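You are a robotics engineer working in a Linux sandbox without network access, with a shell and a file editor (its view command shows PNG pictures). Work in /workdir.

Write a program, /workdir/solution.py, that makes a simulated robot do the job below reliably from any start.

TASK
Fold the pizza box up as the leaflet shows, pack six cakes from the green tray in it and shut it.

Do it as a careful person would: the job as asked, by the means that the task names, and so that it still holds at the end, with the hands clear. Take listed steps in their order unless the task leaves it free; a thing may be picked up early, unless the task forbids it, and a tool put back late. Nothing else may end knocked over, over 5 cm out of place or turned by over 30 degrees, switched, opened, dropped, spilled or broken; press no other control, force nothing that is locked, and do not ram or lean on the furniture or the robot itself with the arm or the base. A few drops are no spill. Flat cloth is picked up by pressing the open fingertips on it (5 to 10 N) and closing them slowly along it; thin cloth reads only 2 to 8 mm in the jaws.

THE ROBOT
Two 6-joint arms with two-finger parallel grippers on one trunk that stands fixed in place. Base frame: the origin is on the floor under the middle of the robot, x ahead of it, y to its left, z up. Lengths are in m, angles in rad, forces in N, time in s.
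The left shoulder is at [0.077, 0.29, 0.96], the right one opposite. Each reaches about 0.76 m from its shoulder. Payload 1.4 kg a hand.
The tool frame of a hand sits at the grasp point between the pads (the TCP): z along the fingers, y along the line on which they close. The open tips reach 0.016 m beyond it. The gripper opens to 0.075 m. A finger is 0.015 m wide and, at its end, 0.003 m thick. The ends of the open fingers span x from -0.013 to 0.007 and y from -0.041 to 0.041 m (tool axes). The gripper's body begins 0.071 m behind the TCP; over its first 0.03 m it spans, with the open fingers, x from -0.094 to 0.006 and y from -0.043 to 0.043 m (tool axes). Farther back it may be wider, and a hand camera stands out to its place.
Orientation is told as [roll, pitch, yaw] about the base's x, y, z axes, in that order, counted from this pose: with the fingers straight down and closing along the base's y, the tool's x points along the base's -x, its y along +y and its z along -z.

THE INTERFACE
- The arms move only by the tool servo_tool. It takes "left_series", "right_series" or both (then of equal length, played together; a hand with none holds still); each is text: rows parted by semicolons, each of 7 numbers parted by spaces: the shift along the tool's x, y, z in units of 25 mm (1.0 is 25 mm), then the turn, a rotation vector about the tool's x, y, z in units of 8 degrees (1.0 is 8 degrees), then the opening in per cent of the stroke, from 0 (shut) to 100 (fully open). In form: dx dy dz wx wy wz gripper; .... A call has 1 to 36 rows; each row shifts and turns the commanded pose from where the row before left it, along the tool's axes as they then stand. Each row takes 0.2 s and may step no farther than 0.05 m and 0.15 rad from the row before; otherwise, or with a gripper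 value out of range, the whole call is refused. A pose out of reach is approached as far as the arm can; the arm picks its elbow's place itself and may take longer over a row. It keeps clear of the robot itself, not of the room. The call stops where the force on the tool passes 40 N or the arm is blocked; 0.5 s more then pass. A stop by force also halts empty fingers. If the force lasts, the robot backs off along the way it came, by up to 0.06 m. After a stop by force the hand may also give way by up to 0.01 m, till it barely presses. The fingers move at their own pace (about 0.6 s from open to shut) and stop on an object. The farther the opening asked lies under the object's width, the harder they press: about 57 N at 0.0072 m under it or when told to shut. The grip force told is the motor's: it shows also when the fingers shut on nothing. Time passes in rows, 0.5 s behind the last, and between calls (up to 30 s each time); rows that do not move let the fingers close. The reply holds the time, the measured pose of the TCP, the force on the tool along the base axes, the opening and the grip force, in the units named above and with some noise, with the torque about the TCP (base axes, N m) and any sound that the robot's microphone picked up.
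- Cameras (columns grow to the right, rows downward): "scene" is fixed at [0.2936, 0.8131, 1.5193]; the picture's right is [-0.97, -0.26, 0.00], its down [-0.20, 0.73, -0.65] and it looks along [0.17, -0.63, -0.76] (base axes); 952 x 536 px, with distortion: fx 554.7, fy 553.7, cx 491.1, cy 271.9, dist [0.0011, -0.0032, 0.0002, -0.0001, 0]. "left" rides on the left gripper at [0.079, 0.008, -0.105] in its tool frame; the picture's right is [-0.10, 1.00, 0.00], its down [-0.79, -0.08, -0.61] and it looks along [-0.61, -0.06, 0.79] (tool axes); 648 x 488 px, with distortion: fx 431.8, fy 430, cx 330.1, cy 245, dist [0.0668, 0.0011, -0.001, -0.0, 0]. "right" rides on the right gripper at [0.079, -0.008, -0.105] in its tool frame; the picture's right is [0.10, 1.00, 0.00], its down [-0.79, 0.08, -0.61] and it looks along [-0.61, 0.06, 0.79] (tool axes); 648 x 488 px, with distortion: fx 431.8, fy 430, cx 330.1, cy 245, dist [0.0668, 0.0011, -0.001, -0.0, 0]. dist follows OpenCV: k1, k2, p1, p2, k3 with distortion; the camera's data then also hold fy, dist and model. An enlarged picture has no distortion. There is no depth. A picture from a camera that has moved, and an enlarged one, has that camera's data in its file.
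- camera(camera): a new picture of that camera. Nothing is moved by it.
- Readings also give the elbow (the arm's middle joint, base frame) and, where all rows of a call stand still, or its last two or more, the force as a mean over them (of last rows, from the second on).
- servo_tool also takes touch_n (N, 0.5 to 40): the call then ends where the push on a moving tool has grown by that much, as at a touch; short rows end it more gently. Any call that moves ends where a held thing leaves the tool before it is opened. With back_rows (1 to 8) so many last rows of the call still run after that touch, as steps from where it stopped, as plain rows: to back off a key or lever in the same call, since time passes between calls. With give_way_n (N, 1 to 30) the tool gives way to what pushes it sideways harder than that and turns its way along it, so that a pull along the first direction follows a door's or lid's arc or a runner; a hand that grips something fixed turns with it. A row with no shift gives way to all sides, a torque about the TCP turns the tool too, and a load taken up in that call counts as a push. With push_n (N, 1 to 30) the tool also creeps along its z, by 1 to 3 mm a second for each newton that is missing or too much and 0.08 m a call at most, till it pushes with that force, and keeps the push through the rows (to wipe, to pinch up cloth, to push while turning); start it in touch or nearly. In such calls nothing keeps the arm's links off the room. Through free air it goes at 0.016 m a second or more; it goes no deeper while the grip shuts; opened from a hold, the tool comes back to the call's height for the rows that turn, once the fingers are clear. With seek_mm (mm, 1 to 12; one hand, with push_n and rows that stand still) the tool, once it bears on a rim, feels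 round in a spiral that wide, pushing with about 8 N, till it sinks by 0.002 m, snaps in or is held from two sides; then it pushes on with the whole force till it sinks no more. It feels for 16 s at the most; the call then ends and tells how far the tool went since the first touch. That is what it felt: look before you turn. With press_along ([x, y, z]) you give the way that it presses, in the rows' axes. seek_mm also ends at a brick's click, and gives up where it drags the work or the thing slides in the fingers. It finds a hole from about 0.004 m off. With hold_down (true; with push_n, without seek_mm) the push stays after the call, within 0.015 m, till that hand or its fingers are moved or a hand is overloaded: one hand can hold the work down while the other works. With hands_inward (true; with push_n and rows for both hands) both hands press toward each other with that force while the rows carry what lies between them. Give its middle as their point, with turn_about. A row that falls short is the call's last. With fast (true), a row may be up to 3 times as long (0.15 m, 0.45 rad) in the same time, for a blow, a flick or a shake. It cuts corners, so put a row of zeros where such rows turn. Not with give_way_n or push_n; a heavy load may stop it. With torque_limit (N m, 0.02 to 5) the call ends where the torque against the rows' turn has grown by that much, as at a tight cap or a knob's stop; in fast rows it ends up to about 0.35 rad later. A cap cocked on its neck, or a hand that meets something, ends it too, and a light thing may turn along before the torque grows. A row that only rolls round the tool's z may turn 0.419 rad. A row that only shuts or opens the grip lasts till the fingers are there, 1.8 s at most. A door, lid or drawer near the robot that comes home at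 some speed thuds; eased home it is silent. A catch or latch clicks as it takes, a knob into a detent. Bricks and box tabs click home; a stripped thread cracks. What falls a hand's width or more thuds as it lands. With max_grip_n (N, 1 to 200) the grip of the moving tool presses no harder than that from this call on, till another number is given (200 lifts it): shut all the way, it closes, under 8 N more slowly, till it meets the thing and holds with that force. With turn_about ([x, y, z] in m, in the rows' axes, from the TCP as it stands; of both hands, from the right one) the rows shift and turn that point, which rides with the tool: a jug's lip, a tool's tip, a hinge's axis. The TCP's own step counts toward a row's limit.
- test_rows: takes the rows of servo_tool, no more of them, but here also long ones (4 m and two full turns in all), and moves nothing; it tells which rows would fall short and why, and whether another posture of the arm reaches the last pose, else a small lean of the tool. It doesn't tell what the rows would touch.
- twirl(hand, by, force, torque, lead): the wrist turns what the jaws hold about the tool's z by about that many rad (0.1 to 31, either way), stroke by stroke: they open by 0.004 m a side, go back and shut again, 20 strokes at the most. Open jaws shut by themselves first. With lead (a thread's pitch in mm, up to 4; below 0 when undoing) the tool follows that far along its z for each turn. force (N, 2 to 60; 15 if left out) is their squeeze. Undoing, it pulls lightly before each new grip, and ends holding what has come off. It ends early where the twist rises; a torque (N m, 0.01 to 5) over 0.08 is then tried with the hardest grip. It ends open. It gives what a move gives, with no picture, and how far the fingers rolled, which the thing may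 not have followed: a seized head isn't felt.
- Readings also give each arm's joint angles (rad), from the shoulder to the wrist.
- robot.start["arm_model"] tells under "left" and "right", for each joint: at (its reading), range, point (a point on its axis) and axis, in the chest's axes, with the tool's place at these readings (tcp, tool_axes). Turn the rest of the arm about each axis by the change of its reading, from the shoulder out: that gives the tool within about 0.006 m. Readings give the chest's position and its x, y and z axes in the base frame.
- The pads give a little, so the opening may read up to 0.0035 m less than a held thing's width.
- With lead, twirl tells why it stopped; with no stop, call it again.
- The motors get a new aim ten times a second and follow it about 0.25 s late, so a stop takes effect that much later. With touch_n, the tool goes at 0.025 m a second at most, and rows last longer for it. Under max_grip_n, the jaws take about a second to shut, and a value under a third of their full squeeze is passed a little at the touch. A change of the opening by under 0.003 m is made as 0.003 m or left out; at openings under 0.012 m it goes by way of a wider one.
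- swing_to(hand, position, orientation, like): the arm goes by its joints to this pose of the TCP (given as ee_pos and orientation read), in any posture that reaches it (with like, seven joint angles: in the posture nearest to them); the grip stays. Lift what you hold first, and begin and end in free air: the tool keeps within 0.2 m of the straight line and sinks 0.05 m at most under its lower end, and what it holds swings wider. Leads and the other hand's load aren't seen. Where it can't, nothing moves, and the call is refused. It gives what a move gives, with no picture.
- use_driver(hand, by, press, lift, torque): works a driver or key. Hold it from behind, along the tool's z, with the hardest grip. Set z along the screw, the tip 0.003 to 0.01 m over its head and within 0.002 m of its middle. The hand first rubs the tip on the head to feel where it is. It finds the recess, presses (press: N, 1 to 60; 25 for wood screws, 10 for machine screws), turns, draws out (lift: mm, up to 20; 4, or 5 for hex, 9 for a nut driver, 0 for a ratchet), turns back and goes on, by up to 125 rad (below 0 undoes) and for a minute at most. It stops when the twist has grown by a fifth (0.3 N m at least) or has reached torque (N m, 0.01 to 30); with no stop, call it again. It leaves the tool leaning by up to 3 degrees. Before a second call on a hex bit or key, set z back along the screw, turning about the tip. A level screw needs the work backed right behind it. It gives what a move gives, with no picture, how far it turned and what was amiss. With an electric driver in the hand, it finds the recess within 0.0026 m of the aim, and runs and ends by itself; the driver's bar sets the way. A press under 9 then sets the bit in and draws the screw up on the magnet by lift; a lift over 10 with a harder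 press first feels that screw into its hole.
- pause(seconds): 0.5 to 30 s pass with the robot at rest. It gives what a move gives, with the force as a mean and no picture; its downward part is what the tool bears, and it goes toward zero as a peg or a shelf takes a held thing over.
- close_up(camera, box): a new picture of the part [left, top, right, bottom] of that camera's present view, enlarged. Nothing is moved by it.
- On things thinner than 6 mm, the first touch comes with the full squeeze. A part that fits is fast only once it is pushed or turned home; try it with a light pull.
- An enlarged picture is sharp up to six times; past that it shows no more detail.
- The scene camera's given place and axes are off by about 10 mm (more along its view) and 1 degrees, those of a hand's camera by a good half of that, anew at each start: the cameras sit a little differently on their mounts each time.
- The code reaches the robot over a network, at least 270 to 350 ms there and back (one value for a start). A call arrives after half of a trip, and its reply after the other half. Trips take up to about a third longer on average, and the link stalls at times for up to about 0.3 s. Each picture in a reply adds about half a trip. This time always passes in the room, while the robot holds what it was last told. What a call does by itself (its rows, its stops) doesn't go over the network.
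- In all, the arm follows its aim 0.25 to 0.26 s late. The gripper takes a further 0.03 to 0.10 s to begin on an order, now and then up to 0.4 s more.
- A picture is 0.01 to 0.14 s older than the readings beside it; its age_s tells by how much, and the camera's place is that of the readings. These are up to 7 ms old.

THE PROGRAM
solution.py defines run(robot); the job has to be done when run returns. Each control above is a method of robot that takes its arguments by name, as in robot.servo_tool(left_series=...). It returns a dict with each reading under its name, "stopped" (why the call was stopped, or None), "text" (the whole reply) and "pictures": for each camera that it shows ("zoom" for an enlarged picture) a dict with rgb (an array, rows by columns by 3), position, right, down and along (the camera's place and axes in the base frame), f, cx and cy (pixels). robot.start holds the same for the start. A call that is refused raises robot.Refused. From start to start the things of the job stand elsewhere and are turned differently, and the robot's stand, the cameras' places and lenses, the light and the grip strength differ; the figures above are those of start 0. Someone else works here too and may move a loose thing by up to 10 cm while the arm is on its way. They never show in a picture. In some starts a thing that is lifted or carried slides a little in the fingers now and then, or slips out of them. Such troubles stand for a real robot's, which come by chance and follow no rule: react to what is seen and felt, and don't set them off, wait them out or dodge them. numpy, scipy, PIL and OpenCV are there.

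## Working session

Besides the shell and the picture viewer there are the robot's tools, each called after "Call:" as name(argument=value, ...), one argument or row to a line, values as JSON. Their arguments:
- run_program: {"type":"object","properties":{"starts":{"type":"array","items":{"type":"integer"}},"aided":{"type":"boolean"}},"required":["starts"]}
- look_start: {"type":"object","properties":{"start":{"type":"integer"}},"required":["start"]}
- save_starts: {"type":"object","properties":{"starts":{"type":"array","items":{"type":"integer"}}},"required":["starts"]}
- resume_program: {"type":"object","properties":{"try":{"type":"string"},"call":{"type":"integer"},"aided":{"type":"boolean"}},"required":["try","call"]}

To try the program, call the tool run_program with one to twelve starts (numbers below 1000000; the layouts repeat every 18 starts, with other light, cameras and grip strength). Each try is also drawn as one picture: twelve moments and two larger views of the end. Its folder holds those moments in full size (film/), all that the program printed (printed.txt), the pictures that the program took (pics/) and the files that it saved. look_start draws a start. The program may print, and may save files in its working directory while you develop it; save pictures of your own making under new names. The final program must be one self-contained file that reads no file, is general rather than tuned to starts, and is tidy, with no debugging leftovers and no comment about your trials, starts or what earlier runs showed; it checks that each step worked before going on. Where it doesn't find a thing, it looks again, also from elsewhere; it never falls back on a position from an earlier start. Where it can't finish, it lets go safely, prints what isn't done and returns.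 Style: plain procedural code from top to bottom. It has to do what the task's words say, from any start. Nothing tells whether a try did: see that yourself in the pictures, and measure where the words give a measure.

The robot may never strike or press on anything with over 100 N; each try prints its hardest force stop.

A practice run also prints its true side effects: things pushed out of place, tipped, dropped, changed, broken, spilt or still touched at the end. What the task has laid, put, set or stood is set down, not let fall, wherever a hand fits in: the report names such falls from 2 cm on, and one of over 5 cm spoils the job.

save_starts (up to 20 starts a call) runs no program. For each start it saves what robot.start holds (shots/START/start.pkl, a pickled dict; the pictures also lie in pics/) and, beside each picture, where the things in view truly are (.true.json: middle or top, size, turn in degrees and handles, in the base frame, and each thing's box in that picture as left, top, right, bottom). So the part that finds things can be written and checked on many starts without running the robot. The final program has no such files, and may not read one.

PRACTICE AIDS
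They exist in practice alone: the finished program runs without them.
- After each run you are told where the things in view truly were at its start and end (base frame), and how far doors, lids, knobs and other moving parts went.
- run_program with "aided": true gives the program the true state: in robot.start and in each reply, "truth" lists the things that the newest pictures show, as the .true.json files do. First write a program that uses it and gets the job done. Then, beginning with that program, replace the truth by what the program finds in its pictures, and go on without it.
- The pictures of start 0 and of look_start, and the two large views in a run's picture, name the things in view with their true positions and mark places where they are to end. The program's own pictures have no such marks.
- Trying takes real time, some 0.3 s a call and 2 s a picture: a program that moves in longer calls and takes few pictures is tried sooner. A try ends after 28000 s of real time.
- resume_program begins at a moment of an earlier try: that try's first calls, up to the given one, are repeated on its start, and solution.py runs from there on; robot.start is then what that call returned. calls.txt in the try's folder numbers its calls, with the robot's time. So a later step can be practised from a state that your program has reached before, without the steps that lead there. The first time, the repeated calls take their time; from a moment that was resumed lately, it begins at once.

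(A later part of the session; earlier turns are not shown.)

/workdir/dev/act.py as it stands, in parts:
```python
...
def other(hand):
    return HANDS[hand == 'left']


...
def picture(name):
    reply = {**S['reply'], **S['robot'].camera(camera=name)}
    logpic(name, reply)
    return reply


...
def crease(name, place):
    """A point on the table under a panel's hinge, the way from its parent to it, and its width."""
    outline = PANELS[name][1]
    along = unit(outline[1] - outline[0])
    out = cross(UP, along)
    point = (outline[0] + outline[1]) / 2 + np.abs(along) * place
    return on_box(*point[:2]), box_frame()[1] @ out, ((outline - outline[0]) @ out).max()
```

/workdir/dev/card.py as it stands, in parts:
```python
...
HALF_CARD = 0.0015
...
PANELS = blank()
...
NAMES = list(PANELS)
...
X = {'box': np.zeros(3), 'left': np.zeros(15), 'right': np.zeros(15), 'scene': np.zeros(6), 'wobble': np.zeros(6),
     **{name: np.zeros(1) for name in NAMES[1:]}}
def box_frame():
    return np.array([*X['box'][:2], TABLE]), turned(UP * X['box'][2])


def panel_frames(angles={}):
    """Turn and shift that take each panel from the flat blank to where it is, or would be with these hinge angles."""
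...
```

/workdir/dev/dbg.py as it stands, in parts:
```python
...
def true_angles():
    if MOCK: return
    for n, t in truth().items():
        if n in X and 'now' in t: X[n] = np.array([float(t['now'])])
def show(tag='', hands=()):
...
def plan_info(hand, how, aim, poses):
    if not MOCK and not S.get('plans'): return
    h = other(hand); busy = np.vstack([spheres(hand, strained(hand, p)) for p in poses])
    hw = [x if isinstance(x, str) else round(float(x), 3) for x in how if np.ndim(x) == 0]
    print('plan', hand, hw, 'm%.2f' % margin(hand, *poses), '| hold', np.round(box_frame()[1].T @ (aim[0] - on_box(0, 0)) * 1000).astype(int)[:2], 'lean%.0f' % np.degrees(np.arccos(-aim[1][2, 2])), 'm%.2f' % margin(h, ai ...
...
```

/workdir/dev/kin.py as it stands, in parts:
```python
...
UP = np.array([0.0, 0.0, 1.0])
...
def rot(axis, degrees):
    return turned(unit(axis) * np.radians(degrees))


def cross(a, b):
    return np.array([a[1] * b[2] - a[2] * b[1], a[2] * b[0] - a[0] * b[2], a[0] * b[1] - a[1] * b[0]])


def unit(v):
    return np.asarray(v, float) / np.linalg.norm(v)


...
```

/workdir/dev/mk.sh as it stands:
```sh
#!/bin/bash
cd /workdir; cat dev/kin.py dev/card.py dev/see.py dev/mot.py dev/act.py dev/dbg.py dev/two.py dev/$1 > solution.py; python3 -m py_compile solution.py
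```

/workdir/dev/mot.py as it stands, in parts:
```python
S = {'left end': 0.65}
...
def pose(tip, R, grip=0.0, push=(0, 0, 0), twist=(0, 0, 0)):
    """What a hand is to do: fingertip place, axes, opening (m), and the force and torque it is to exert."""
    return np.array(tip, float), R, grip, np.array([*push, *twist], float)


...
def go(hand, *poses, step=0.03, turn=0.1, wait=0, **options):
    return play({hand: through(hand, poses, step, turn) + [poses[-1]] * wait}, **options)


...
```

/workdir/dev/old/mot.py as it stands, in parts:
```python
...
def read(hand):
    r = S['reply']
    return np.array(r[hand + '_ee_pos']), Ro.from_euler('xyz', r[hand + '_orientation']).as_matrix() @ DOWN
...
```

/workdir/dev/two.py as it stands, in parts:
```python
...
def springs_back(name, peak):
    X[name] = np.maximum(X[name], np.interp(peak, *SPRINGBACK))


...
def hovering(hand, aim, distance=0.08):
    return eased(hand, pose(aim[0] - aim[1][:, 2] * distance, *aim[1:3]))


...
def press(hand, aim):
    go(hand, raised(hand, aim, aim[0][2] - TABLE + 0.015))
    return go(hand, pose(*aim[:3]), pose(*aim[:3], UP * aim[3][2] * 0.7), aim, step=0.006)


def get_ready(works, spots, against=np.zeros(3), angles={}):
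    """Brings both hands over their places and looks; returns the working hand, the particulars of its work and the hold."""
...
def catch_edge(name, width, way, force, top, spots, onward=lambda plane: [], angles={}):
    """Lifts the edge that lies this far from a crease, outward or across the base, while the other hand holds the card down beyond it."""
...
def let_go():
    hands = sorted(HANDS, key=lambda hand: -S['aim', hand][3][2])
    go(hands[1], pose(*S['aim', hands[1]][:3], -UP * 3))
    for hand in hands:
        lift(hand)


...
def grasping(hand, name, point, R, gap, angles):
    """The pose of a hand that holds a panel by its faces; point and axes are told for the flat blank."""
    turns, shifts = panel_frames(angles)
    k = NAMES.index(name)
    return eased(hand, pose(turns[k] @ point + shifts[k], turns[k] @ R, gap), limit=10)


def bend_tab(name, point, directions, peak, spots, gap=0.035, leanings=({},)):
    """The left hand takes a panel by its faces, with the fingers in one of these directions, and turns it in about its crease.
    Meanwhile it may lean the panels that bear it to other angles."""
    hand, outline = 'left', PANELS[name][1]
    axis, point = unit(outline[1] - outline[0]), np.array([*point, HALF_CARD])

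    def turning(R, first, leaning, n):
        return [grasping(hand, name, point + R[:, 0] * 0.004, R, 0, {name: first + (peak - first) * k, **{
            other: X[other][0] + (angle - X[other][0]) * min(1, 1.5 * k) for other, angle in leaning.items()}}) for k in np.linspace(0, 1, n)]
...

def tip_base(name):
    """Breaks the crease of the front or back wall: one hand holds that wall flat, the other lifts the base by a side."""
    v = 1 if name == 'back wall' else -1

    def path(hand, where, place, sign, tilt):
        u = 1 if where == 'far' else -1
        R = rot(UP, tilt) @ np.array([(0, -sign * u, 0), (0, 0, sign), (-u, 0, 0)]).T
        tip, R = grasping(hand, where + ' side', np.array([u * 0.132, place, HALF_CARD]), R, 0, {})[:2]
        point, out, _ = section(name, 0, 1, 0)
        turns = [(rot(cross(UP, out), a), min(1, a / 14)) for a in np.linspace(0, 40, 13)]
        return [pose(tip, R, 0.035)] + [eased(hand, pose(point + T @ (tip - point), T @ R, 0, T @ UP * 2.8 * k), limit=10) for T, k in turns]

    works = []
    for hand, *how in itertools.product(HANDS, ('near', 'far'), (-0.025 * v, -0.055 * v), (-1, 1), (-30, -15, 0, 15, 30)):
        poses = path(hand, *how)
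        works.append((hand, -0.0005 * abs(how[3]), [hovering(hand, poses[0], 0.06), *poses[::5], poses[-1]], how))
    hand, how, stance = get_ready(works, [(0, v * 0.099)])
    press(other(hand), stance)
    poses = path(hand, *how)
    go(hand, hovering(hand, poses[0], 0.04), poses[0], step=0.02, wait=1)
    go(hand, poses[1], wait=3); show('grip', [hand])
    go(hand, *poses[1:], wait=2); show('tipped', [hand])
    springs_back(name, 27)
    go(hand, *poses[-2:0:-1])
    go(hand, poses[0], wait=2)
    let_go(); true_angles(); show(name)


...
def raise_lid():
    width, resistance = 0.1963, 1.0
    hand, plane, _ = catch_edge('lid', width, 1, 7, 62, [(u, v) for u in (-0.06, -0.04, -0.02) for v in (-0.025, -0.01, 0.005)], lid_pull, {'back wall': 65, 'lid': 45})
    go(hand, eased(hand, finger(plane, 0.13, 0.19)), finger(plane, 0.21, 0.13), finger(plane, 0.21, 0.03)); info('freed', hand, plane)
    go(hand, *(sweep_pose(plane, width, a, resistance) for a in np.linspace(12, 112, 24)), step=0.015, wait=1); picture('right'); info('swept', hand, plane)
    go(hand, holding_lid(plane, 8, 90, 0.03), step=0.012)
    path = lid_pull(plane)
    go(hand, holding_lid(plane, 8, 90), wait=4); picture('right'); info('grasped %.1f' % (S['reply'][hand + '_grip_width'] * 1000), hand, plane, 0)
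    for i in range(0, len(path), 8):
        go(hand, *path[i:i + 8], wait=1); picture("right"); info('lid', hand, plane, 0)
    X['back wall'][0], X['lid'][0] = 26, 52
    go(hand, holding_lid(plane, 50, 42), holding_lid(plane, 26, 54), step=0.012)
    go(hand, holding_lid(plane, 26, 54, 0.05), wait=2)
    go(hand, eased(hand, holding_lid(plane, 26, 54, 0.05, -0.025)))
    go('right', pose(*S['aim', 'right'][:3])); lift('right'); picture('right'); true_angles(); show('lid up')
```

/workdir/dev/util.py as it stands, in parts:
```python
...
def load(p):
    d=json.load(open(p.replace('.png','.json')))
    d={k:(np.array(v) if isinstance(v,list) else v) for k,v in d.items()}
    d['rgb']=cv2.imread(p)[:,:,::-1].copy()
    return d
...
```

```bash
cd /workdir && cat dev/see.py; cat dev/e19.py dev/e26.py dev/plan.py dev/lg.py dev/sheet.py dev/ov.py
```

```text
ARM_DOUBT = np.array([0.025, 0.015, 0.015, 0.04, 0.05, 0.08, 0.012, 0.012, 0.012, 0.005, 0.005, 0.005, 0.012, 0.012, 0.012])
SCENE_DOUBT = np.array([0.01, 0.01, 0.02, 0.018, 0.018, 0.018])
WOBBLE = np.array([0.001, 0.001, 0.001, 0.005, 0.005, 0.005])
BOX_DOUBT = np.array([0.05, 0.05, 0.3])
CUBE = np.array([(x, y, z) for x in (-1, 1) for y in (-1, 1) for z in (-1, 1)])
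FINGER = np.array([(0.006, -0.001, 0.001), (0.006, 0.004, 0.001), (-0.012, 0.004, 0.001), (-0.012, -0.001, 0.001), (0.008, -0.003, -0.076),
                   (0.008, 0.027, -0.076), (-0.085, -0.003, -0.072), (-0.085, 0.02, -0.072), (0.008, 0.027, -0.065)])
FINGER_ENDS = np.array([(0.005, -0.0395, 0.0), (0.005, 0.0395, 0.0)])
FINGER_OUTLINES = [[(-50, 62), (-38, 48), (-6, 2), (0, 0), (6, 2), (12, 24), (13, 64)], [(-4, 66), (-8, 24), (-6, 3), (0, 0), (7, 3), (45, 51), (60, 64)]]


def read_pose(reply, hand):
    R = Rotation.from_euler('xyz', reply[hand + '_orientation']).as_matrix() @ DOWN
    return np.array(reply[hand + '_ee_pos']) + R @ TIP, R


def true_pose(hand, tip, R):
    tip, R = chain(hand, joints(hand, tip, R)[0] + X[hand][:6])[:2]
    return tip + X[hand][6:9], R


def blot(view, points):
    hull = cv2.convexHull(np.clip(project(view, points), -9999, 9999).astype(np.int32))
    cv2.fillPoly(view['open'], [hull], 0)
    cv2.polylines(view['open'], [hull], True, 0, 16)


def view_of(name, picture, reply):
    """A picture with what is needed to place its camera, an image in which card is brighter than table, and a mask of the robot."""
    view = dict(picture, name=name, axes=np.array([picture['right'], picture['down'], picture['along']], float).T)
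    view['logs'] = np.log(cv2.GaussianBlur(np.asarray(picture['rgb'], np.float32), (0, 0), 1.0) + 5)
    view['cardness'] = view['logs'] @ np.float32([-0.5, 1.0, 0.5])
    view['open'] = np.zeros(view['cardness'].shape, np.float32)
    view['open'][4:-4, 4:-4] = 1
    if name in HANDS:
        view['tool'] = read_pose(reply, name)
        view['open'][410:] = 0
    for hand in [name] if name in HANDS else HANDS:
        tip, R = true_pose(hand, *read_pose(reply, hand))
        for sign in (-1, 1):
            blot(view, tip + ((FINGER + [0, reply[hand + '_grip_width'] / 2, 0]) * [1, sign, 1]) @ R.T)
        if name == 'scene':
            blot(view, tip + (CUBE * [0.1, 0.075, 0.04] + [0, 0, -0.125]) @ R.T)
            points = [*chain(hand, joints(hand, tip, R)[0])[2][1:5], tip + R @ [-0.044, 0, -0.12]]
                blot(view, np.vstack([a + CUBE * 0.037, b + CUBE * 0.037]))
    return view


def lens(view):
    """Place and axes of a view's camera under the present estimates."""
    position, axes = np.array(view['position'], float), view['axes']
    seat = X[view['name']][-6:] + X['wobble']
    position, axes = position + axes @ seat[:3], axes @ turned(seat[3:])
    if view['name'] in HANDS:
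        tip, R = true_pose(view['name'], *view['tool'])
        change = R @ view['tool'][1].T
        position, axes = tip + change @ (position - view['tool'][0]), change @ axes
    return position, axes


def project(view, points):
    position, axes = lens(view)
    q = (points - position) @ axes
    xy = q[..., :2] / np.maximum(q[..., 2:], 0.01)
    k = view.get('dist', (0, 0))
    r2 = np.minimum((xy ** 2).sum(-1, keepdims=True), 2.0)
    return xy * (1 + k[0] * r2 + k[1] * r2 ** 2) * [view['f'], view.get('fy', view['f'])] + [view['cx'], view['cy']]


def sample(image, pixels):
    flat = np.clip(pixels, -9999, 9999).reshape(-1, pixels.shape[-2], 2).astype(np.float32)
    return cv2.remap(image, flat, None, cv2.INTER_LINEAR, borderMode=cv2.BORDER_REPLICATE).reshape(pixels.shape[:-1] + image.shape[2:])


def visible_rim(view, panels=NAMES):
    """The rim points of these panels, on the face turned to the camera, that no other panel hides."""
    eye = lens(view)[0]
    turns, shifts = panel_frames()
    eyes = np.einsum('nji,nj->ni', turns, eye - shifts)
    keep = np.isin(RIM_PANEL, [NAMES.index(name) for name in panels])
    points, inward, panel = RIM[keep].copy(), RIM_INWARD[keep], RIM_PANEL[keep]
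    points[:, 2] += np.sign(eyes[panel, 2] - HALF_CARD) * HALF_CARD
    world = placed(points, panel)
    seen = np.ones(len(points), bool)
    for k, name in enumerate(NAMES):
        local = (world - shifts[k]) @ turns[k]
        part = (HALF_CARD - local[:, 2]) / (eyes[k, 2] - local[:, 2] + 1e-9)
        seen &= ~((panel != k) & (part > 0) & (part < 1) & inside(PANELS[name][1], local + part[:, None] * (eyes[k] - local)))
    points, inward, panel, world = points[seen], inward[seen], panel[seen], world[seen]
    pixels = project(view, world)
    tangent = project(view, placed(points + np.cross(inward, UP) * 0.001, panel)) - pixels
    normal = tangent[:, ::-1] * [-1, 1] / (np.linalg.norm(tangent, axis=1, keepdims=True) + 1e-9)
    normal *= np.sign(((project(view, placed(points + inward * 0.001, panel)) - pixels) * normal).sum(1, keepdims=True))
    return points, panel, pixels, normal


def edge_strength(view, pixels, normal, width=1.5):
    """How clearly the picture steps up to card along the normal at these pixels, from 0 to 1."""
    along = normal[..., ::-1] * [-2, 2]
    step = sum(sample(view['cardness'], pixels + normal * width + k * along) - sample(view['cardness'], pixels - normal * width + k * along)
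               for k in (-1, 0, 1)) / 3
    step = np.maximum(step, 0)
    return step / (step + 0.15) * sample(view['open'], pixels)


def match(view, reach):
    """Pairs the visible rim points with the picture's edges within reach (pixels)."""
    points, panel, pixels, normal = visible_rim(view)
    if not len(points):
        return view, points, panel, pixels, normal, 0
    offsets = np.arange(-reach, reach + 0.1, 0.5)
    strength = edge_strength(view, pixels[:, None] + normal[:, None] * offsets[:, None], normal[:, None])
    best = (strength * np.exp(-0.5 * (offsets / reach) ** 2 * (reach > 4))).argmax(1)
    good = (strength[np.arange(len(best)), best] > 0.28) & (best > 0) & (best < len(offsets) - 1)
    expected = sample(view['open'], pixels[None]).sum()
    return view, points[good], panel[good], (pixels + normal * offsets[best][:, None])[good], normal[good], expected


def misfit(pairs):
    return np.concatenate([[]] + [((project(view, placed(points, panel)) - pixels) * normal).sum(1) for view, points, panel, pixels, normal, _ in pairs])


def solve(pairs, priors, scale=1.5, also=list):
    """Adjusts the estimates named in priors (name: (expected value, doubt)) to the paired points."""
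    centre, doubt = (np.concatenate([np.broadcast_to(prior[k], X[name].shape) for name, prior in priors.items()]) for k in (0, 1))
    ends = np.cumsum([len(X[name]) for name in priors])[:-1]

    def residual(x):
        X.update(zip(priors, np.split(centre + x * doubt, ends)))
        error = misfit(pairs) / scale
        return np.concatenate([0.5 * np.sign(error) * np.sqrt(np.log1p(error ** 2)), x, also()])

    residual(least_squares(residual, (np.concatenate([X[name] for name in priors]) - centre) / doubt, max_nfev=12, xtol=1e-4).x)


def refine(views, doubts, reaches=(12, 7, 4, 3)):
    priors = {name: (X[name].copy(), doubt) for name, doubt in doubts.items()}
    for reach in reaches:
        solve([match(view, reach) for view in views], priors, max(1.2, reach / 3))


def support(view):
    """How many rim points lie on edges of the picture, and what part of those in view that is."""
    pairs = match(view, 3)
    count = (np.abs(misfit([pairs])) < 2).sum()
    return count, count / max(pairs[-1], 1)


def search_box(view, shift, turn, step):
    """Puts the box where its rim fits the picture best, within this shift and turn."""
    points, panel, _, normal = visible_rim(view)
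    pick = slice(None, None, 2)
    centre = box_frame()[0]
    world = placed(points, panel)[pick] - centre
    blur = np.clip(0.4 * step * view['f'] / np.linalg.norm(lens(view)[0] - centre), 1.5, 8)
    soft = cv2.GaussianBlur(view['cardness'], (0, 0), blur)
    slope = np.dstack(np.gradient(soft)[::-1]) * (2.5 * blur * view['open'][..., None])
    slope = (slope / (np.linalg.norm(slope, axis=2, keepdims=True) + 0.15)).astype(np.float32)
    steps = np.arange(-round(shift / step), round(shift / step) + 1) * step
    shifts = np.stack(np.meshgrid(steps, steps, [0.0]), -1).reshape(-1, 3)
    best = -1
    for angle in np.arange(-round(turn / step / 4), round(turn / step / 4) + 1) * step * 4:
        base = centre + world @ turned(UP * angle).T
        direction = normal[pick] @ turned(UP * angle)[:2, :2]
        score = np.maximum((sample(slope, project(view, base + shifts[:, None])) * direction).sum(-1), -0.1).sum(1)
        if score.max() > best:
            best, change = score.max(), [*shifts[score.argmax()][:2], angle]
    X['box'] = X['box'] + change


def finger_pixels(hand, views):
    """Where the ends of the open fingers are in that hand's pictures."""
    slopes = [np.sqrt(sum((d ** 2).sum(2) for d in np.gradient(view['logs'], axis=(0, 1)))) for view in views]
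    edges = sum(slope / (slope + 0.05) for slope in slopes).astype(np.float32)
    tip, R = true_pose(hand, *views[0]['tool'])
    sign = 1 if hand == 'left' else -1
    found = []
    for outline, (x, y) in zip(FINGER_OUTLINES[::sign], project(views[0], tip + FINGER_ENDS @ R.T).astype(int)):
        pattern = cv2.polylines(np.zeros((141, 141), np.float32), [np.int32(np.multiply(outline, [sign, 1]) + 70)], False, 1, 2)
        score = cv2.filter2D(edges, -1, pattern - cv2.GaussianBlur(pattern, (0, 0), 3))[y - 60:y + 61, x - 60:x + 61]
        found.append(np.add(cv2.minMaxLoc(score)[3], [x - 60, y - 60]))
    return np.array(found)


def calibrate(hand, replies, scene):
    """Finds the arm's errors from its pictures of its fingers and the box; returns the part of the rim points that agree."""
    views = [view_of(hand, reply['pictures'][hand], reply) for reply in replies]
    ends = finger_pixels(hand, views)

    def fingers():
        tip, R = true_pose(hand, *views[0]['tool'])
        return (project(views[0], tip + FINGER_ENDS @ R.T) - ends).ravel() / 1.5

    priors = {hand: (0, ARM_DOUBT)}
    solve([], priors, also=fingers)
    views = [view_of(hand, reply['pictures'][hand], reply) for reply in replies]
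    pairs = [match(scene, 3)] if scene else []
    if scene:
        priors.update(box=(X['box'].copy(), BOX_DOUBT), scene=(0, SCENE_DOUBT))
    for view in views:
        box = X['box']
        search_box(view, 0.04, 0.16, 0.005)
        refine([view], {'box': BOX_DOUBT, 'wobble': WOBBLE * 8}, (16, 10, 6, 3))
        if support(view)[1] > 0.6:
            pairs.append(match(view, 3))
        X['box'], X['wobble'] = box, np.zeros(6)
        for scale in (20, 3):
            solve(pairs, priors, scale, fingers)
    solve(pairs[:bool(scene)] + [match(view, 5) for view in views], priors, also=fingers)
    return np.mean([support(view)[1] for view in views])


def run(robot):
    resume(robot, '024_start3'); true_angles(); S['verbose'] = True
    break_side('near'); break_side('far')
    fold_side('near'); fold_side('far'); fold_ear('near', 'front'); fold_ear('far', 'front')
    raise_front(); roll_front(); look()


def run(robot):
    resume(robot, '059_start3'); true_angles(); S['plans'] = True; S['left end'] = 0.186 + 0.49
    look()
    raise_lid(); park('left'); picture('scene'); true_angles(); show('parked')
"""planning-only dry run over box poses: python3 dev/plan.py 'x,y,yaw;...' 'code'"""
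import sys,os
args=sys.argv[1:]; sys.argv=['m','3']
src=open('/workdir/dev/mock.py').read(); exec(src[:src.index("G['run'](r)")])
G['show']=G['info']=lambda *a:None
for p in args[0].split(';'):
    x,y,a=map(float,p.split(',')); r=Robot(3); X=G['X']
    for n in X: X[n]=np.zeros_like(X[n])
    G['begin'](r); X['box']=np.array([x,y,np.radians(a)]); print('==',p)
    try: exec(args[1],G)
    except G['Trouble'] as e: print('TROUBLE',e)
    print('   t=%.0f'%r.t)
import sys,pickle,glob
exec(open('/workdir/solution.py').read())
run=sorted(glob.glob('/workdir/runs/%s*'%sys.argv[1]))[-1]; D=pickle.load(open(run+'/log.pkl','rb')); t0,t1=float(sys.argv[2]),float(sys.argv[3])
for r,St,Xs in D['LOG']:
    if t0<=r['time']<=t1:
        S.update(St); X.update(Xs); S['reply']=r; show(str(r['stopped'] or '')[:30],sys.argv[4].split(','))
import cv2,numpy as np,glob,sys
run=sorted(glob.glob('/workdir/runs/%s*'%(sys.argv[1] if sys.argv[1]!='l' else '')))[-1]
pat=sys.argv[2] if len(sys.argv)>2 else 'zoom'
F=[f for f in sorted(glob.glob(run+'/pics/*.png'),key=lambda f:int(f.split('/')[-1].split('_')[0])) if any(p in f.split('/')[-1] for p in pat.split(','))]
if len(sys.argv)>3: F=eval('F['+sys.argv[3]+']') if ':' in sys.argv[3] else [F[int(i)] for i in sys.argv[3].split(',')]
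cols=int(sys.argv[4]) if len(sys.argv)>4 else 3
W=int(sys.argv[5]) if len(sys.argv)>5 else 1500//cols
I=[]
for f in F:
    im=cv2.imread(f); im=cv2.resize(im,(W,int(im.shape[0]*W/im.shape[1])),interpolation=cv2.INTER_AREA)
    cv2.putText(im,f.split('/')[-1][:-4],(5,18),0,.55,(0,0,255),2); I.append(im)
H=max(i.shape[0] for i in I); I=[cv2.copyMakeBorder(i,0,H-i.shape[0],0,0,0) for i in I]
while len(I)%cols: I.append(I[0]*0)
cv2.imwrite('/tmp/a.png',np.vstack([np.hstack(I[k:k+cols]) for k in range(0,len(I),cols)])); print(run,len(F))
"""offline helpers: pictures of a run with the logged state"""
import sys,pickle,glob,json
exec(open('/workdir/solution.py').read())
def pictures(run):
    run=sorted(glob.glob('/workdir/runs/%s*'%run))[-1]; D=pickle.load(open(run+'/log.pkl','rb'))
    F=[f for f in sorted(glob.glob(run+'/pics/*.png'),key=lambda f:int(f.split('/')[-1].split('_')[0])) if not f.split('/')[-1].startswith('000')]
    F=F[-len(D['PICS']):]; out=[]
    for f,(name,r,St,Xs) in zip(F,D['PICS']):
        c={k:np.array(v) if isinstance(v,list) else v for k,v in json.load(open(f.replace('.png','.json'))).items()}; c['rgb']=cv2.imread(f)[:,:,::-1].copy()
        out.append((name,dict(r,pictures={name:c}),St,Xs,f))
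    return out
def overlay(view,label='',W=500,fit=True):
    im=np.ascontiguousarray(view['rgb'][:,:,::-1]).copy(); im=np.clip(im*np.clip(130/np.median(im),0.8,2.5),0,255).astype(np.uint8); im[view['open']==0]=im[view['open']==0]*0.75
    _,_,px,n=visible_rim(view)
    s=edge_strength(view,px[None],n[None])[0]
    for p,k in zip(px,s):
        if abs(p).max()<3000: cv2.circle(im,(int(p[0]*8),int(p[1]*8)),12,(0,255,0) if k>0.28 else (0,0,255),-1,cv2.LINE_AA,3)
    im=cv2.resize(im,(W,W*im.shape[0]//im.shape[1]),interpolation=cv2.INTER_AREA); cv2.putText(im,label,(5,18),0,.55,(255,255,0),2); return im
def sheet(I,cols=3):
    H=max(i.shape[0] for i in I); I=[cv2.copyMakeBorder(i,0,H-i.shape[0],0,0,0) for i in I]
    while len(I)%cols: I.append(I[0]*0)
    cv2.imwrite('/tmp/a.png',np.vstack([np.hstack(I[k:k+cols]) for k in range(0,len(I),cols)]))
```

```bash
cd /workdir && sed -i 's/for x in how if np.ndim(x) == 0\]/for x in how if not isinstance(x, dict) and np.ndim(x) == 0]/' dev/dbg.py && sh dev/mk.sh e27.py && time python3 dev/mock.py 3 251 | grep -v '^[-\[]' | uniq
```

```text
resumed 611.3 611.3
plan left [-0.045, -1.0, 0.0, 1.0] m0.25 | hold [-60   5] lean21 m0.29 apart75 card14 F-17
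CARD left 0 7 8
plan left [0.0, 1.0, 2.0, -1.0] m0.08 | hold [-60 -77] lean0 m0.40 apart127 card21 F-18
CARD left 5 0 5
CARD left 2 1 35
CARD left -3 11 16
plan left [36.0, 3.0, 0.0, 1.0] m-0.40 | hold [-60 -77] lean0 m0.40 apart104 card21 F-18
REACH left -0.34 18 21 [ 0.03  1.02  0.33  1.97 -0.05 -2.39]
REACH left -0.37 0 4 [ 0.04  1.15  0.24  1.93 -0.06 -2.43]
CARD left -3 2 4
REACH left -0.35 0 5 [-0.    0.93  0.8   1.59 -0.07 -2.47]
CARD left -2 0 5
REACH left -0.25 0 22 [-0.01  0.91  0.83  1.56 -0.05 -2.37]
CARD left -3 18 22
CARD left -3 1 10
plan left [0.0, 1.0, 2.0, -1.0] m0.36 | hold [-60 -77] lean0 m0.40 apart74 card21 F-18
CARD left -27 15 22
CLOSE 18 at 9/10 ['left', 'right'] ['run', 'fold_lid_flap', 'bend_tab', 'go']
NEAR -6 at 9/10
CARD left -29 2 10
CLOSE 18 at 0/3 ['left', 'right'] ['run', 'fold_lid_flap', 'bend_tab', 'go']
NEAR -6 at 1/3
CLOSE -3 at 1/2 ['left', 'right'] ['run', 'fold_lid_flap', 'bend_tab', 'go']
NEAR -11 at 0/2
CLOSE -22 at 4/5 ['right'] ['fold_lid_flap', 'bend_tab', 'let_go', 'go']
NEAR -10 at 0/5
CLOSE -22 at 0/3 ['left', 'right'] ['bend_tab', 'let_go', 'lift', 'go']
NEAR -11 at 1/3
CLOSE 22 at 0/18 ['left', 'right'] ['lift', 'make_room', 'park', 'go']
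NEAR 27 at 0/18
mock: time 775 calls 60 pics 14
real	0m12.909s
user	0m12.968s
sys	0m0.091s
```

View /workdir/start0/pics/000_scene.png

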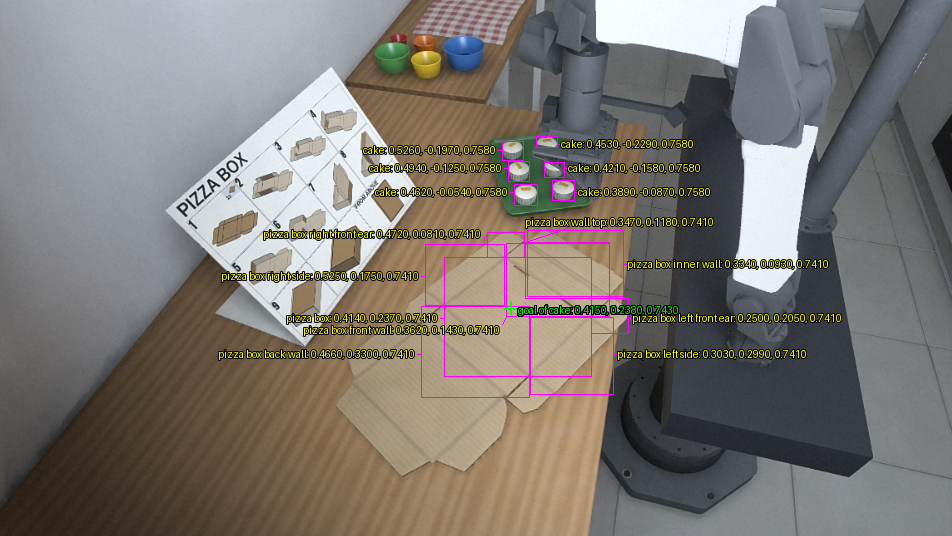

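```bash
cd /workdir && ls shots/3 shots/3/pics; python3 -c "
import json,glob
for f in glob.glob('shots/3/pics/*scene*.true.json'):
    d=json.load(open(f)); 
    L=d if isinstance(d,list) else d.get('things',d)
    for t in L: 
        if t['name']!='cake': print({k:v for k,v in t.items() if k not in ('box','centre','size')})
"; ls runs/061_start3 runs/061_start3/pics; tail -25 runs/061_start3/printed.txt
```

```text
shots/3:
pics
start.pkl

shots/3/pics:
000_left.json
000_left.png
000_left.true.json
000_right.json
000_right.png
000_right.true.json
000_scene.json
000_scene.png
000_scene.true.json
{'name': 'pizza box', 'yaw': 6.0, 'tilt': 0, 'foot_top_z': [0.74, 0.743]}
{'name': 'pizza box inside', 'top': [0.435, 0.188, 0.743], 'yaw': 6.0}
{'name': 'green tray', 'yaw': -1.0, 'tilt': 0, 'foot_top_z': [0.74, 0.754]}
{'name': 'pizza box left front ear', 'handles': [[0.333, 0.045, 0.741]], 'moves': 'turns', 'axis': [-0.99, -0.11, 0.0], 'pivot': [0.316, 0.095, 0.741], 'now': -0.0, 'shut_open': [90.0, 0.0]}
{'name': 'pizza box left side', 'moves': 'turns', 'axis': [-0.11, 0.99, 0.0], 'pivot': [0.334, 0.176, 0.741], 'now': 0.0, 'shut_open': [90.0, 0.0]}
{'name': 'pizza box front wall', 'moves': 'turns', 'axis': [-0.99, -0.11, 0.0], 'pivot': [0.444, 0.105, 0.741], 'now': -0.0, 'shut_open': [90.0, 0.0]}
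{'name': 'pizza box wall top', 'moves': 'turns', 'axis': [-0.99, -0.11, 0.0], 'pivot': [0.449, 0.055, 0.741], 'now': -0.0, 'shut_open': [90.0, 0.0]}
{'name': 'pizza box left back ear', 'handles': [[0.305, 0.302, 0.741]], 'moves': 'turns', 'axis': [0.99, 0.11, 0.0], 'pivot': [0.3, 0.251, 0.741], 'now': 0.0, 'shut_open': [90.0, 0.0]}
{'name': 'pizza box inner wall', 'handles': [[0.454, 0.006, 0.741]], 'moves': 'turns', 'axis': [-0.99, -0.11, 0.0], 'pivot': [0.45, 0.048, 0.741], 'now': -0.0, 'shut_open': [90.0, 0.0]}
{'name': 'pizza box back wall', 'moves': 'turns', 'axis': [0.99, 0.11, 0.0], 'pivot': [0.426, 0.268, 0.741], 'now': -0.0, 'shut_open': [90.0, 0.0]}
runs/061_start3:
calls.txt
film
film.png
log.pkl
pics
printed.txt
solution.py

runs/061_start3/pics:
304_left.json
304_left.png
305_right.json
305_right.png
306_zoom.json
306_zoom.png
309_left.json
309_left.png
310_right.json
310_right.png
311_zoom.json
311_zoom.png
321_right.json
321_right.png
324_right.json
324_right.png
326_right.json
326_right.png
328_right.json
328_right.png
330_right.json
330_right.png
336_right.json
336_right.png
338_scene.json
338_scene.png
resumed 611.3 611.3
look [-5.7 -6.9 -0.5] [0.7  0.21] t=611 box 426,112,3/0 NFE=90 NS=89 WT=86 IW=93 FW=89 NBE=78 FBE=77
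plan left [0.015, -1.0, -18.0, 1.0] m0.23 | hold [-20   5] lean31 m0.31 apart40 card8 F-12
look [-6.3 -5.  -0.8] [1.   0.29] t=620 
table [209   0] F[-1  9] t=629 box 426,113,3/0 
edge [195   0] F[6 5] t=631 
carried [ 87 172] F[2 1] t=637 LF=3 BW=6 L=58
freed [212  29] F[0 3] t=640 LF=1 L=12 BW=0
swept [  9 179] F[2 0] t=645 L=80 BW=8
grasped 11.5 [  0 128] F[1 1] t=649 L=85 BW=7
lid [-51 125] F[ 4 -3] t=653 L=99 BW=16
lid [-63 140] F[ 6 -7] t=656 box 427,113,3/4 L=94 IW=96 WT=84 BW=21 FBE=79
  >> the right forearm leant on something, up to 21 N
lid [-84 160] F[10 -5] t=658 box 429,114,2/3 L=58 IW=99 WT=80 NBE=87 BW=58 FBE=87
  >> the right forearm leant on something, up to 8 N
lid up t=669 box 429,115,2/0 NBE=82 BW=27 FBE=82 L=51
parked t=672 FS=89
```

```bash
cd /workdir && python3 dev/sheet.py 061 right,scene 4:10 3 && tail -8 runs/061_start3/calls.txt
```

```text
/workdir/runs/061_start3 5
278 661.7 s servo_tool
279 663.5 s servo_tool
280 665.0 s servo_tool
281 667.0 s servo_tool
282 668.6 s servo_tool
283 669.0 s camera
284 672.1 s servo_tool
285 672.5 s camera
```

View /tmp/a.png

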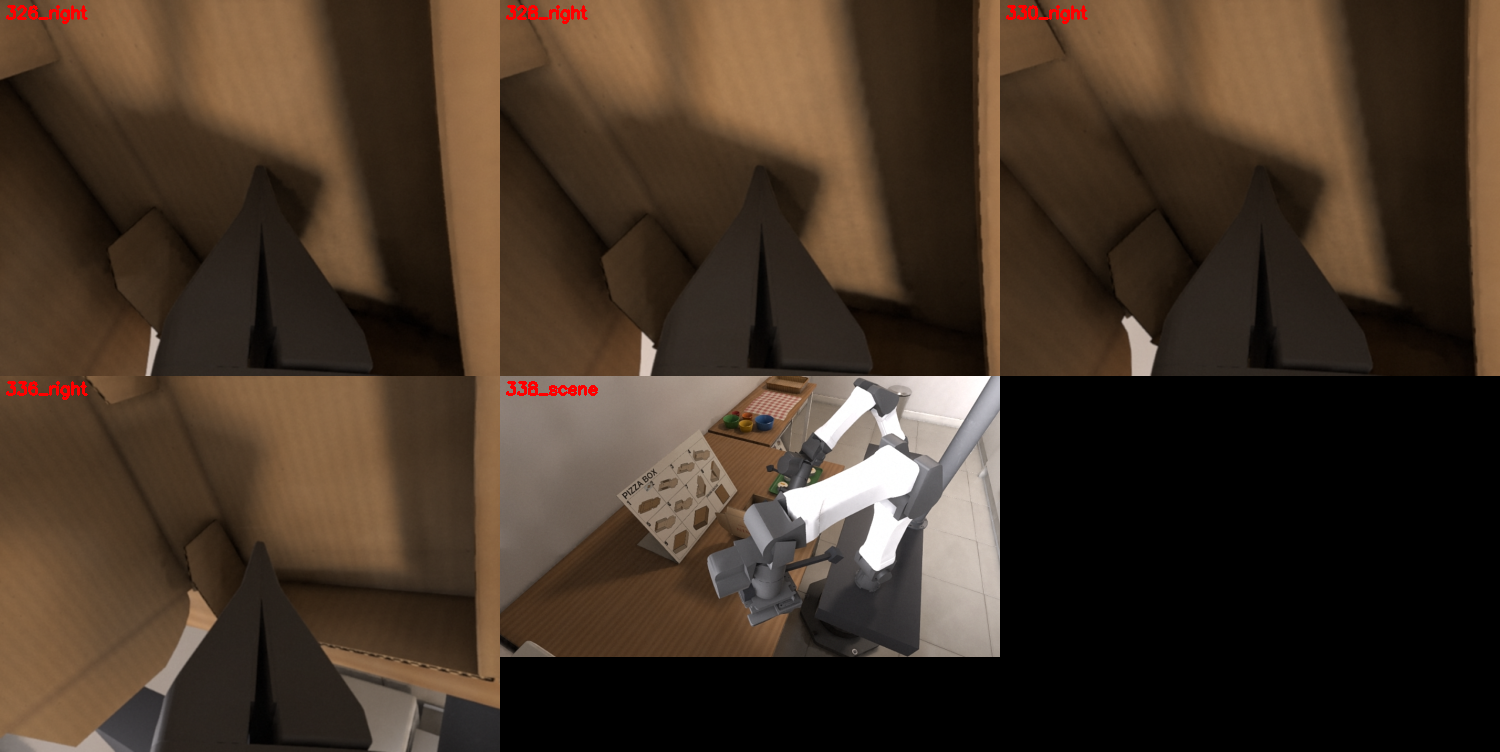

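```bash
cd /workdir && python3 - <<'E'
s=open('dev/two.py').read()
a=s.index('def bend_tab('); b=s.index('def tip_base(')
new='''def bend_tab(name, point, directions, peak, spots, gap=0.035, leanings=({},), onward=lambda: []):
    """The left hand takes a panel by its faces, with the fingers in one of these directions, and turns it in about its crease.
    Meanwhile it may lean the panels that bear it to other angles."""
    hand, outline = 'left', PANELS[name][1]
    axis, point = unit(outline[1] - outline[0]), np.array([*point, HALF_CARD])

    def holding(R, angle, leaning, part=1.0):
        angles = {other: X[other][0] + (goal - X[other][0]) * min(1, part) for other, goal in leaning.items()}
        return grasping(hand, name, point + R[:, 0] * 0.004, R, 0, {name: angle, **angles})

    def path(R, ahead, leaning, n):
        first, start = grasping(hand, name, point + R[:, 0] * 0.004, rot(axis, ahead) @ R, gap, {}), X[name][0] + max(ahead, 0)
        return [hovering(hand, first, 0.06), first, *(holding(R, start + (peak - start) * k, leaning, 1.5 * k) for k in np.linspace(0, 1, n))]

    works = []
    for (rank, into), sign, ahead, (give, leaning) in itertools.product(enumerate(directions), (-1, 1), (0, -12, 12, 24, 36), enumerate(leanings)):
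        R = np.array([cross(sign * UP, into), sign * UP, into]).T
        if 'wing' not in name or R[0, 0] * point[0] < 0:
            works.append((hand, -0.0005 * abs(ahead) - 0.004 * (rank + give), path(R, ahead, leaning, 6) + onward(), (R, ahead, leaning, rank, give, sign)))
    hand, (R, ahead, leaning, *_), stance = get_ready(works, spots)
    press(other(hand), stance)
    poses = path(R, ahead, leaning, 21)
    go(hand, hovering(hand, poses[1], 0.04), poses[1], step=0.02, wait=1)
    go(hand, poses[2], wait=4); picture('right'); show('grip', [hand])
    go(hand, *poses[3:], turn=0.14, wait=2); picture('right'); show('peak', [hand])
    springs_back(name, peak)
    poses = [holding(R, angle, leaning) for angle in np.linspace(peak, X[name][0], 10)]
    go(hand, *poses, turn=0.14)
    go(hand, pose(*poses[-1][:2], 0.045 if leaning else 0.025), wait=2)
    go(hand, hovering(hand, S['aim', hand], 0.09 if leaning else 0.035)); picture('right'); true_angles(); show(name)


WALL_TOP = [(u, -0.077, 0.055) for u in (-0.06, -0.03, 0, 0.03, 0.06)]
FLOOR = [(u, v) for u in (-0.06, -0.04, -0.02) for v in (-0.025, -0.01, 0.005)]


def fold_ear(where, end):
    u, v = (1 if where == 'far' else -1), (1 if end == 'back' else -1)
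    spots = [(-u * 0.07, -0.17), (-u * 0.03, -0.17)] if end == 'front' else WALL_TOP
    bend_tab('%s %s ear' % (where, end), (u * 0.127, v * 0.116), [rot(UP, -u * v * tilt) @ [-u, 0, 0] for tilt in (0, 12, -12, 24)], 148, spots)
    let_go()


def pinch_pose(u, angle, push=0.0, rise=0.0):
    """Has one finger behind the lid and the other on the back of the wing at its side u, which is bent in by this angle."""
    a, skew = np.radians(angle), np.radians(np.interp(angle, [110, 165], [30, 8]))
    height = min(0.03, HALF_CARD + 0.033 * np.sin(a) - HALF_CARD * np.cos(a))
    front = np.array([u * (0.0975 + 0.033 * np.cos(a) + HALF_CARD * np.sin(a)), 0.25 + rise, height])
    x, z = np.array([-u * np.cos(skew), 0, np.sin(skew)]), np.array([0, -1.0, 0])
    gap = (height + np.interp(angle, [85, 110], [0.01, 0])) / np.cos(skew)
    tip = front - np.array([u * np.sin(skew), 0, np.cos(skew)]) * gap / 2 - x * 0.006
    return pose(*grasping('left', 'lid', tip, np.array([x, cross(z, x), z]).T, gap, {})[:3], box_frame()[1][:, 0] * -u * push)


def fold_wing(where):
    """Turns a wing in, then pinches it against the lid so that it stays square to it."""
    u, name, hand = 1 if where == 'far' else -1, where + ' wing', 'left'
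    bend_tab(name, (u * 0.126, 0.25), [rot(UP, -u * tilt) @ [0, -1, 0] for tilt in (6, 0, 12, -6)], 135, FLOOR, 0.055,
             onward=lambda: [pinch_pose(u, 40, 0, 0.04), pinch_pose(u, 125, 2.5)])
    go(hand, pinch_pose(u, 40, 0, 0.04), turn=0.14)
    go(hand, pinch_pose(u, 40), step=0.02, wait=1); picture('right'); show('beside', [hand])
    for angles in ((70, 85, 100), (110, 120), (130, 140), (150, 165)):
        go(hand, *(pinch_pose(u, a, np.interp(a, [70, 120, 135, 165], [0, 2.5, 2.5, 0.5])) for a in angles), step=0.006, wait=1); picture('right'); show('pinch %d' % angles[-1], [hand])
    springs_back(name, 160)
    tip, R, gap, _ = S['aim', hand]
    go(hand, pose(tip + panel_frames()[0][NAMES.index('lid')][:, 2] * 0.018, R, 0.066), step=0.006, wait=1)
    go(hand, hovering(hand, S['aim', hand], 0.09)); picture('right'); true_angles(); show(name)
    let_go()


def fold_lid_flap():
    bend_tab('lid flap', (0, 0.305), [rot(UP, tilt) @ [0, -1, 0] for tilt in (0, 20, -20, 40, -40)], 125, WALL_TOP, 0.055,
             [{'back wall': 18, 'lid': 34}, {'back wall': 14, 'lid': 26}, {'back wall': 10, 'lid': 20}])
    let_go(); picture('right'); true_angles(); show('flap')


'''
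s=s[:a]+new+s[b:]
s=s.replace("catch_edge('lid', width, 1, 7, 62, [(u, v) for u in (-0.06, -0.04, -0.02) for v in (-0.025, -0.01, 0.005)],","catch_edge('lid', width, 1, 7, 62, FLOOR,")
open('dev/two.py','w').write(s)
E
sh dev/mk.sh e27.py && time python3 dev/mock.py 3 251 | grep -v '^[-\[]' | uniq
```

```text
resumed 611.3 611.3
plan left [-0.045, -1.0, 0.0, 1.0] m0.25 | hold [-60   5] lean21 m0.29 apart75 card14 F-17
CARD left 0 7 8
plan left [36.0, 0.0, 0.0, 1.0] m-0.50 | hold [-40   5] lean15 m0.31 apart80 card19 F-17
REACH left -0.39 24 27 [-0.08 -0.39  2.08  1.35 -0.14  2.4 ]
REACH left -0.38 0 4 [-0.1  -0.4   2.33  1.11 -0.14  2.38]
REACH left -0.27 0 5 [-0.2  -0.32  2.43  0.92 -0.13  2.28]
REACH left -0.17 0 24 [-0.22 -0.29  2.41  0.92 -0.12  2.17]
CARD left 2 21 24
CARD left 2 0 10
REACH left -1.01 8 13 [ 0.05 -0.33  2.3   1.15 -0.19 -3.13]
REACH left -0.31 3 4 [ 0.19 -0.22  2.4   1.   -0.21 -2.43]
REACH left -0.36 6 8 [ 0.13 -0.1   2.3   0.97 -0.21 -2.49]
REACH left -0.46 1 3 [ 0.1  -0.08  2.27  0.97 -0.21 -2.58]
REACH left -0.62 1 3 [ 0.09 -0.07  2.26  0.97 -0.21 -2.74]
REACH left -0.8 2 4 [ 0.08 -0.07  2.25  0.97 -0.21 -2.92]
REACH left -0.88 2 4 [ 0.   -0.08  2.25  0.97 -0.21 -3.  ]
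CARD left 6 2 4
REACH left -0.85 0 3 [ 0.03 -0.11  2.16  1.1  -0.21 -2.97]
REACH left -0.8 0 3 [ 0.08 -0.13  1.94  1.35 -0.21 -2.92]
plan left [0.0, 0.0, 0.0, -1.0] m-0.22 | hold [-60   5] lean15 m0.40 apart106 card19 F-17
REACH left -0.8 1 31 [ 0.08 -0.1   1.63  1.62 -0.21 -2.92]
REACH left -0.22 20 22 [-0.12  0.46  1.59  1.01 -0.13  2.22]
CARD left 2 19 22
REACH left -0.22 0 10 [-0.12  0.46  1.59  1.01 -0.13  2.22]
CARD left 2 0 10
REACH left -0.09 7 13 [ 0.    1.14  0.24  1.7  -0.19  0.18]
CARD left 6 2 4
plan left [0.0, 1.0, 2.0, -1.0] m0.36 | hold [-60 -77] lean0 m0.40 apart74 card21 F-18
CARD left -27 15 22
CARD left -29 2 10
mock: time 802 calls 74 pics 27
real	0m12.195s
user	0m12.128s
sys	0m0.119s
```

```bash
cd /workdir && python3 - <<'E'
s=open('dev/two.py').read()
s=s.replace("def bend_tab(name, point, directions, peak, spots, gap=0.035, leanings=({},), onward=lambda: []):","def bend_tab(name, point, directions, spots, gap=0.035, leanings=({},)):")
s=s.replace("with the fingers in one of these directions, and turns it in about its crease.","with the fingers in one of these directions, and turns it in as far as goes with that.")
s=s.replace("    def path(R, ahead, leaning, n):","    def path(R, ahead, peak, leaning, n):")
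s=s.replace("for (rank, into), sign, ahead, (give, leaning) in","for (rank, (into, peak)), sign, ahead, (give, leaning) in")
s=s.replace("""        if 'wing' not in name or R[0, 0] * point[0] < 0:
            works.append((hand, -0.0005 * abs(ahead) - 0.004 * (rank + give), path(R, ahead, leaning, 6) + onward(), (R, ahead, leaning, rank, give, sign)))
    hand, (R, ahead, leaning, *_), stance = get_ready(works, spots)
    press(other(hand), stance)
    poses = path(R, ahead, leaning, 21)
""","""        if 'wing' not in name or R[0, 0] * point[0] < 0 or peak > 150:
            works.append((hand, 0.003 * peak - 0.0005 * abs(ahead) - 0.004 * (rank + give), path(R, ahead, peak, leaning, 6), (R, ahead, peak, leaning, rank, give, sign)))
    hand, (R, ahead, peak, leaning, *_), stance = get_ready(works, spots)
    press(other(hand), stance)
    poses = path(R, ahead, peak, leaning, 21)
""")
s=s.replace("[rot(UP, -u * v * tilt) @ [-u, 0, 0] for tilt in (0, 12, -12, 24)], 148, spots)","[(rot(UP, -u * v * tilt) @ [-u, 0, 0], 148) for tilt in (0, 12, -12, 24)], spots)")
a=s.index('def pinch_pose('); b=s.index('def tip_base(')
open('dev/old_pinch.py','w').write(s[a:b])
s=s[:a]+'''def fold_wing(where):
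    u, name = 1 if where == 'far' else -1, where + ' wing'
    grips = [(rot(UP, -u * tilt) @ [0, -1, 0], peak) for tilt, peak in ((27, 160), (34, 160), (20, 155), (6, 120), (0, 110), (-6, 100))]
    for _ in range(2):
        if X[name][0] < 80:
            bend_tab(name, (u * 0.126, 0.25), grips, WALL_TOP, 0.055, [{}, {'back wall': 21, 'lid': 41}, {'back wall': 16, 'lid': 30}])
            let_go(); picture('right'); true_angles(); show(name)


def fold_lid_flap():
    bend_tab('lid flap', (0, 0.305), [(rot(UP, tilt) @ [0, -1, 0], 125) for tilt in (0, 20, -20, 40, -40)], WALL_TOP, 0.055,
             [{'back wall': 18, 'lid': 34}, {'back wall': 14, 'lid': 26}, {'back wall': 10, 'lid': 20}])
    let_go(); picture('right'); true_angles(); show('flap')


'''+s[b:]
open('dev/two.py','w').write(s)
E
sh dev/mk.sh e27.py && time python3 dev/mock.py 3 251 | grep -v '^[-\[]' | uniq
```

```text
resumed 611.3 611.3
plan left [-0.045, -1.0, 0.0, 1.0] m0.25 | hold [-60   5] lean21 m0.29 apart75 card14 F-17
CARD left 0 7 8
plan left [0.0, 160.0, 0.0, 2.0, -1.0] m0.05 | hold [-60 -77] lean0 m0.40 apart127 card21 F-18
CARD left -2 29 35
CARD left -2 3 10
plan left [0.0, 120.0, 3.0, 0.0, -1.0] m0.06 | hold [-60 -77] lean0 m0.40 apart122 card21 F-18
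plan left [12.0, 160.0, 1.0, 0.0, 1.0] m0.07 | hold [-60 -77] lean15 m0.48 apart75 card17 F-18
CARD left -14 19 22
CARD left -14 0 10
plan left [0.0, 125.0, 1.0, 2.0, -1.0] m0.36 | hold [-60 -77] lean0 m0.40 apart74 card21 F-18
CARD left -27 15 22
CARD left -29 2 10
mock: time 798 calls 71 pics 21
real	0m15.666s
user	0m15.735s
sys	0m0.058s
```

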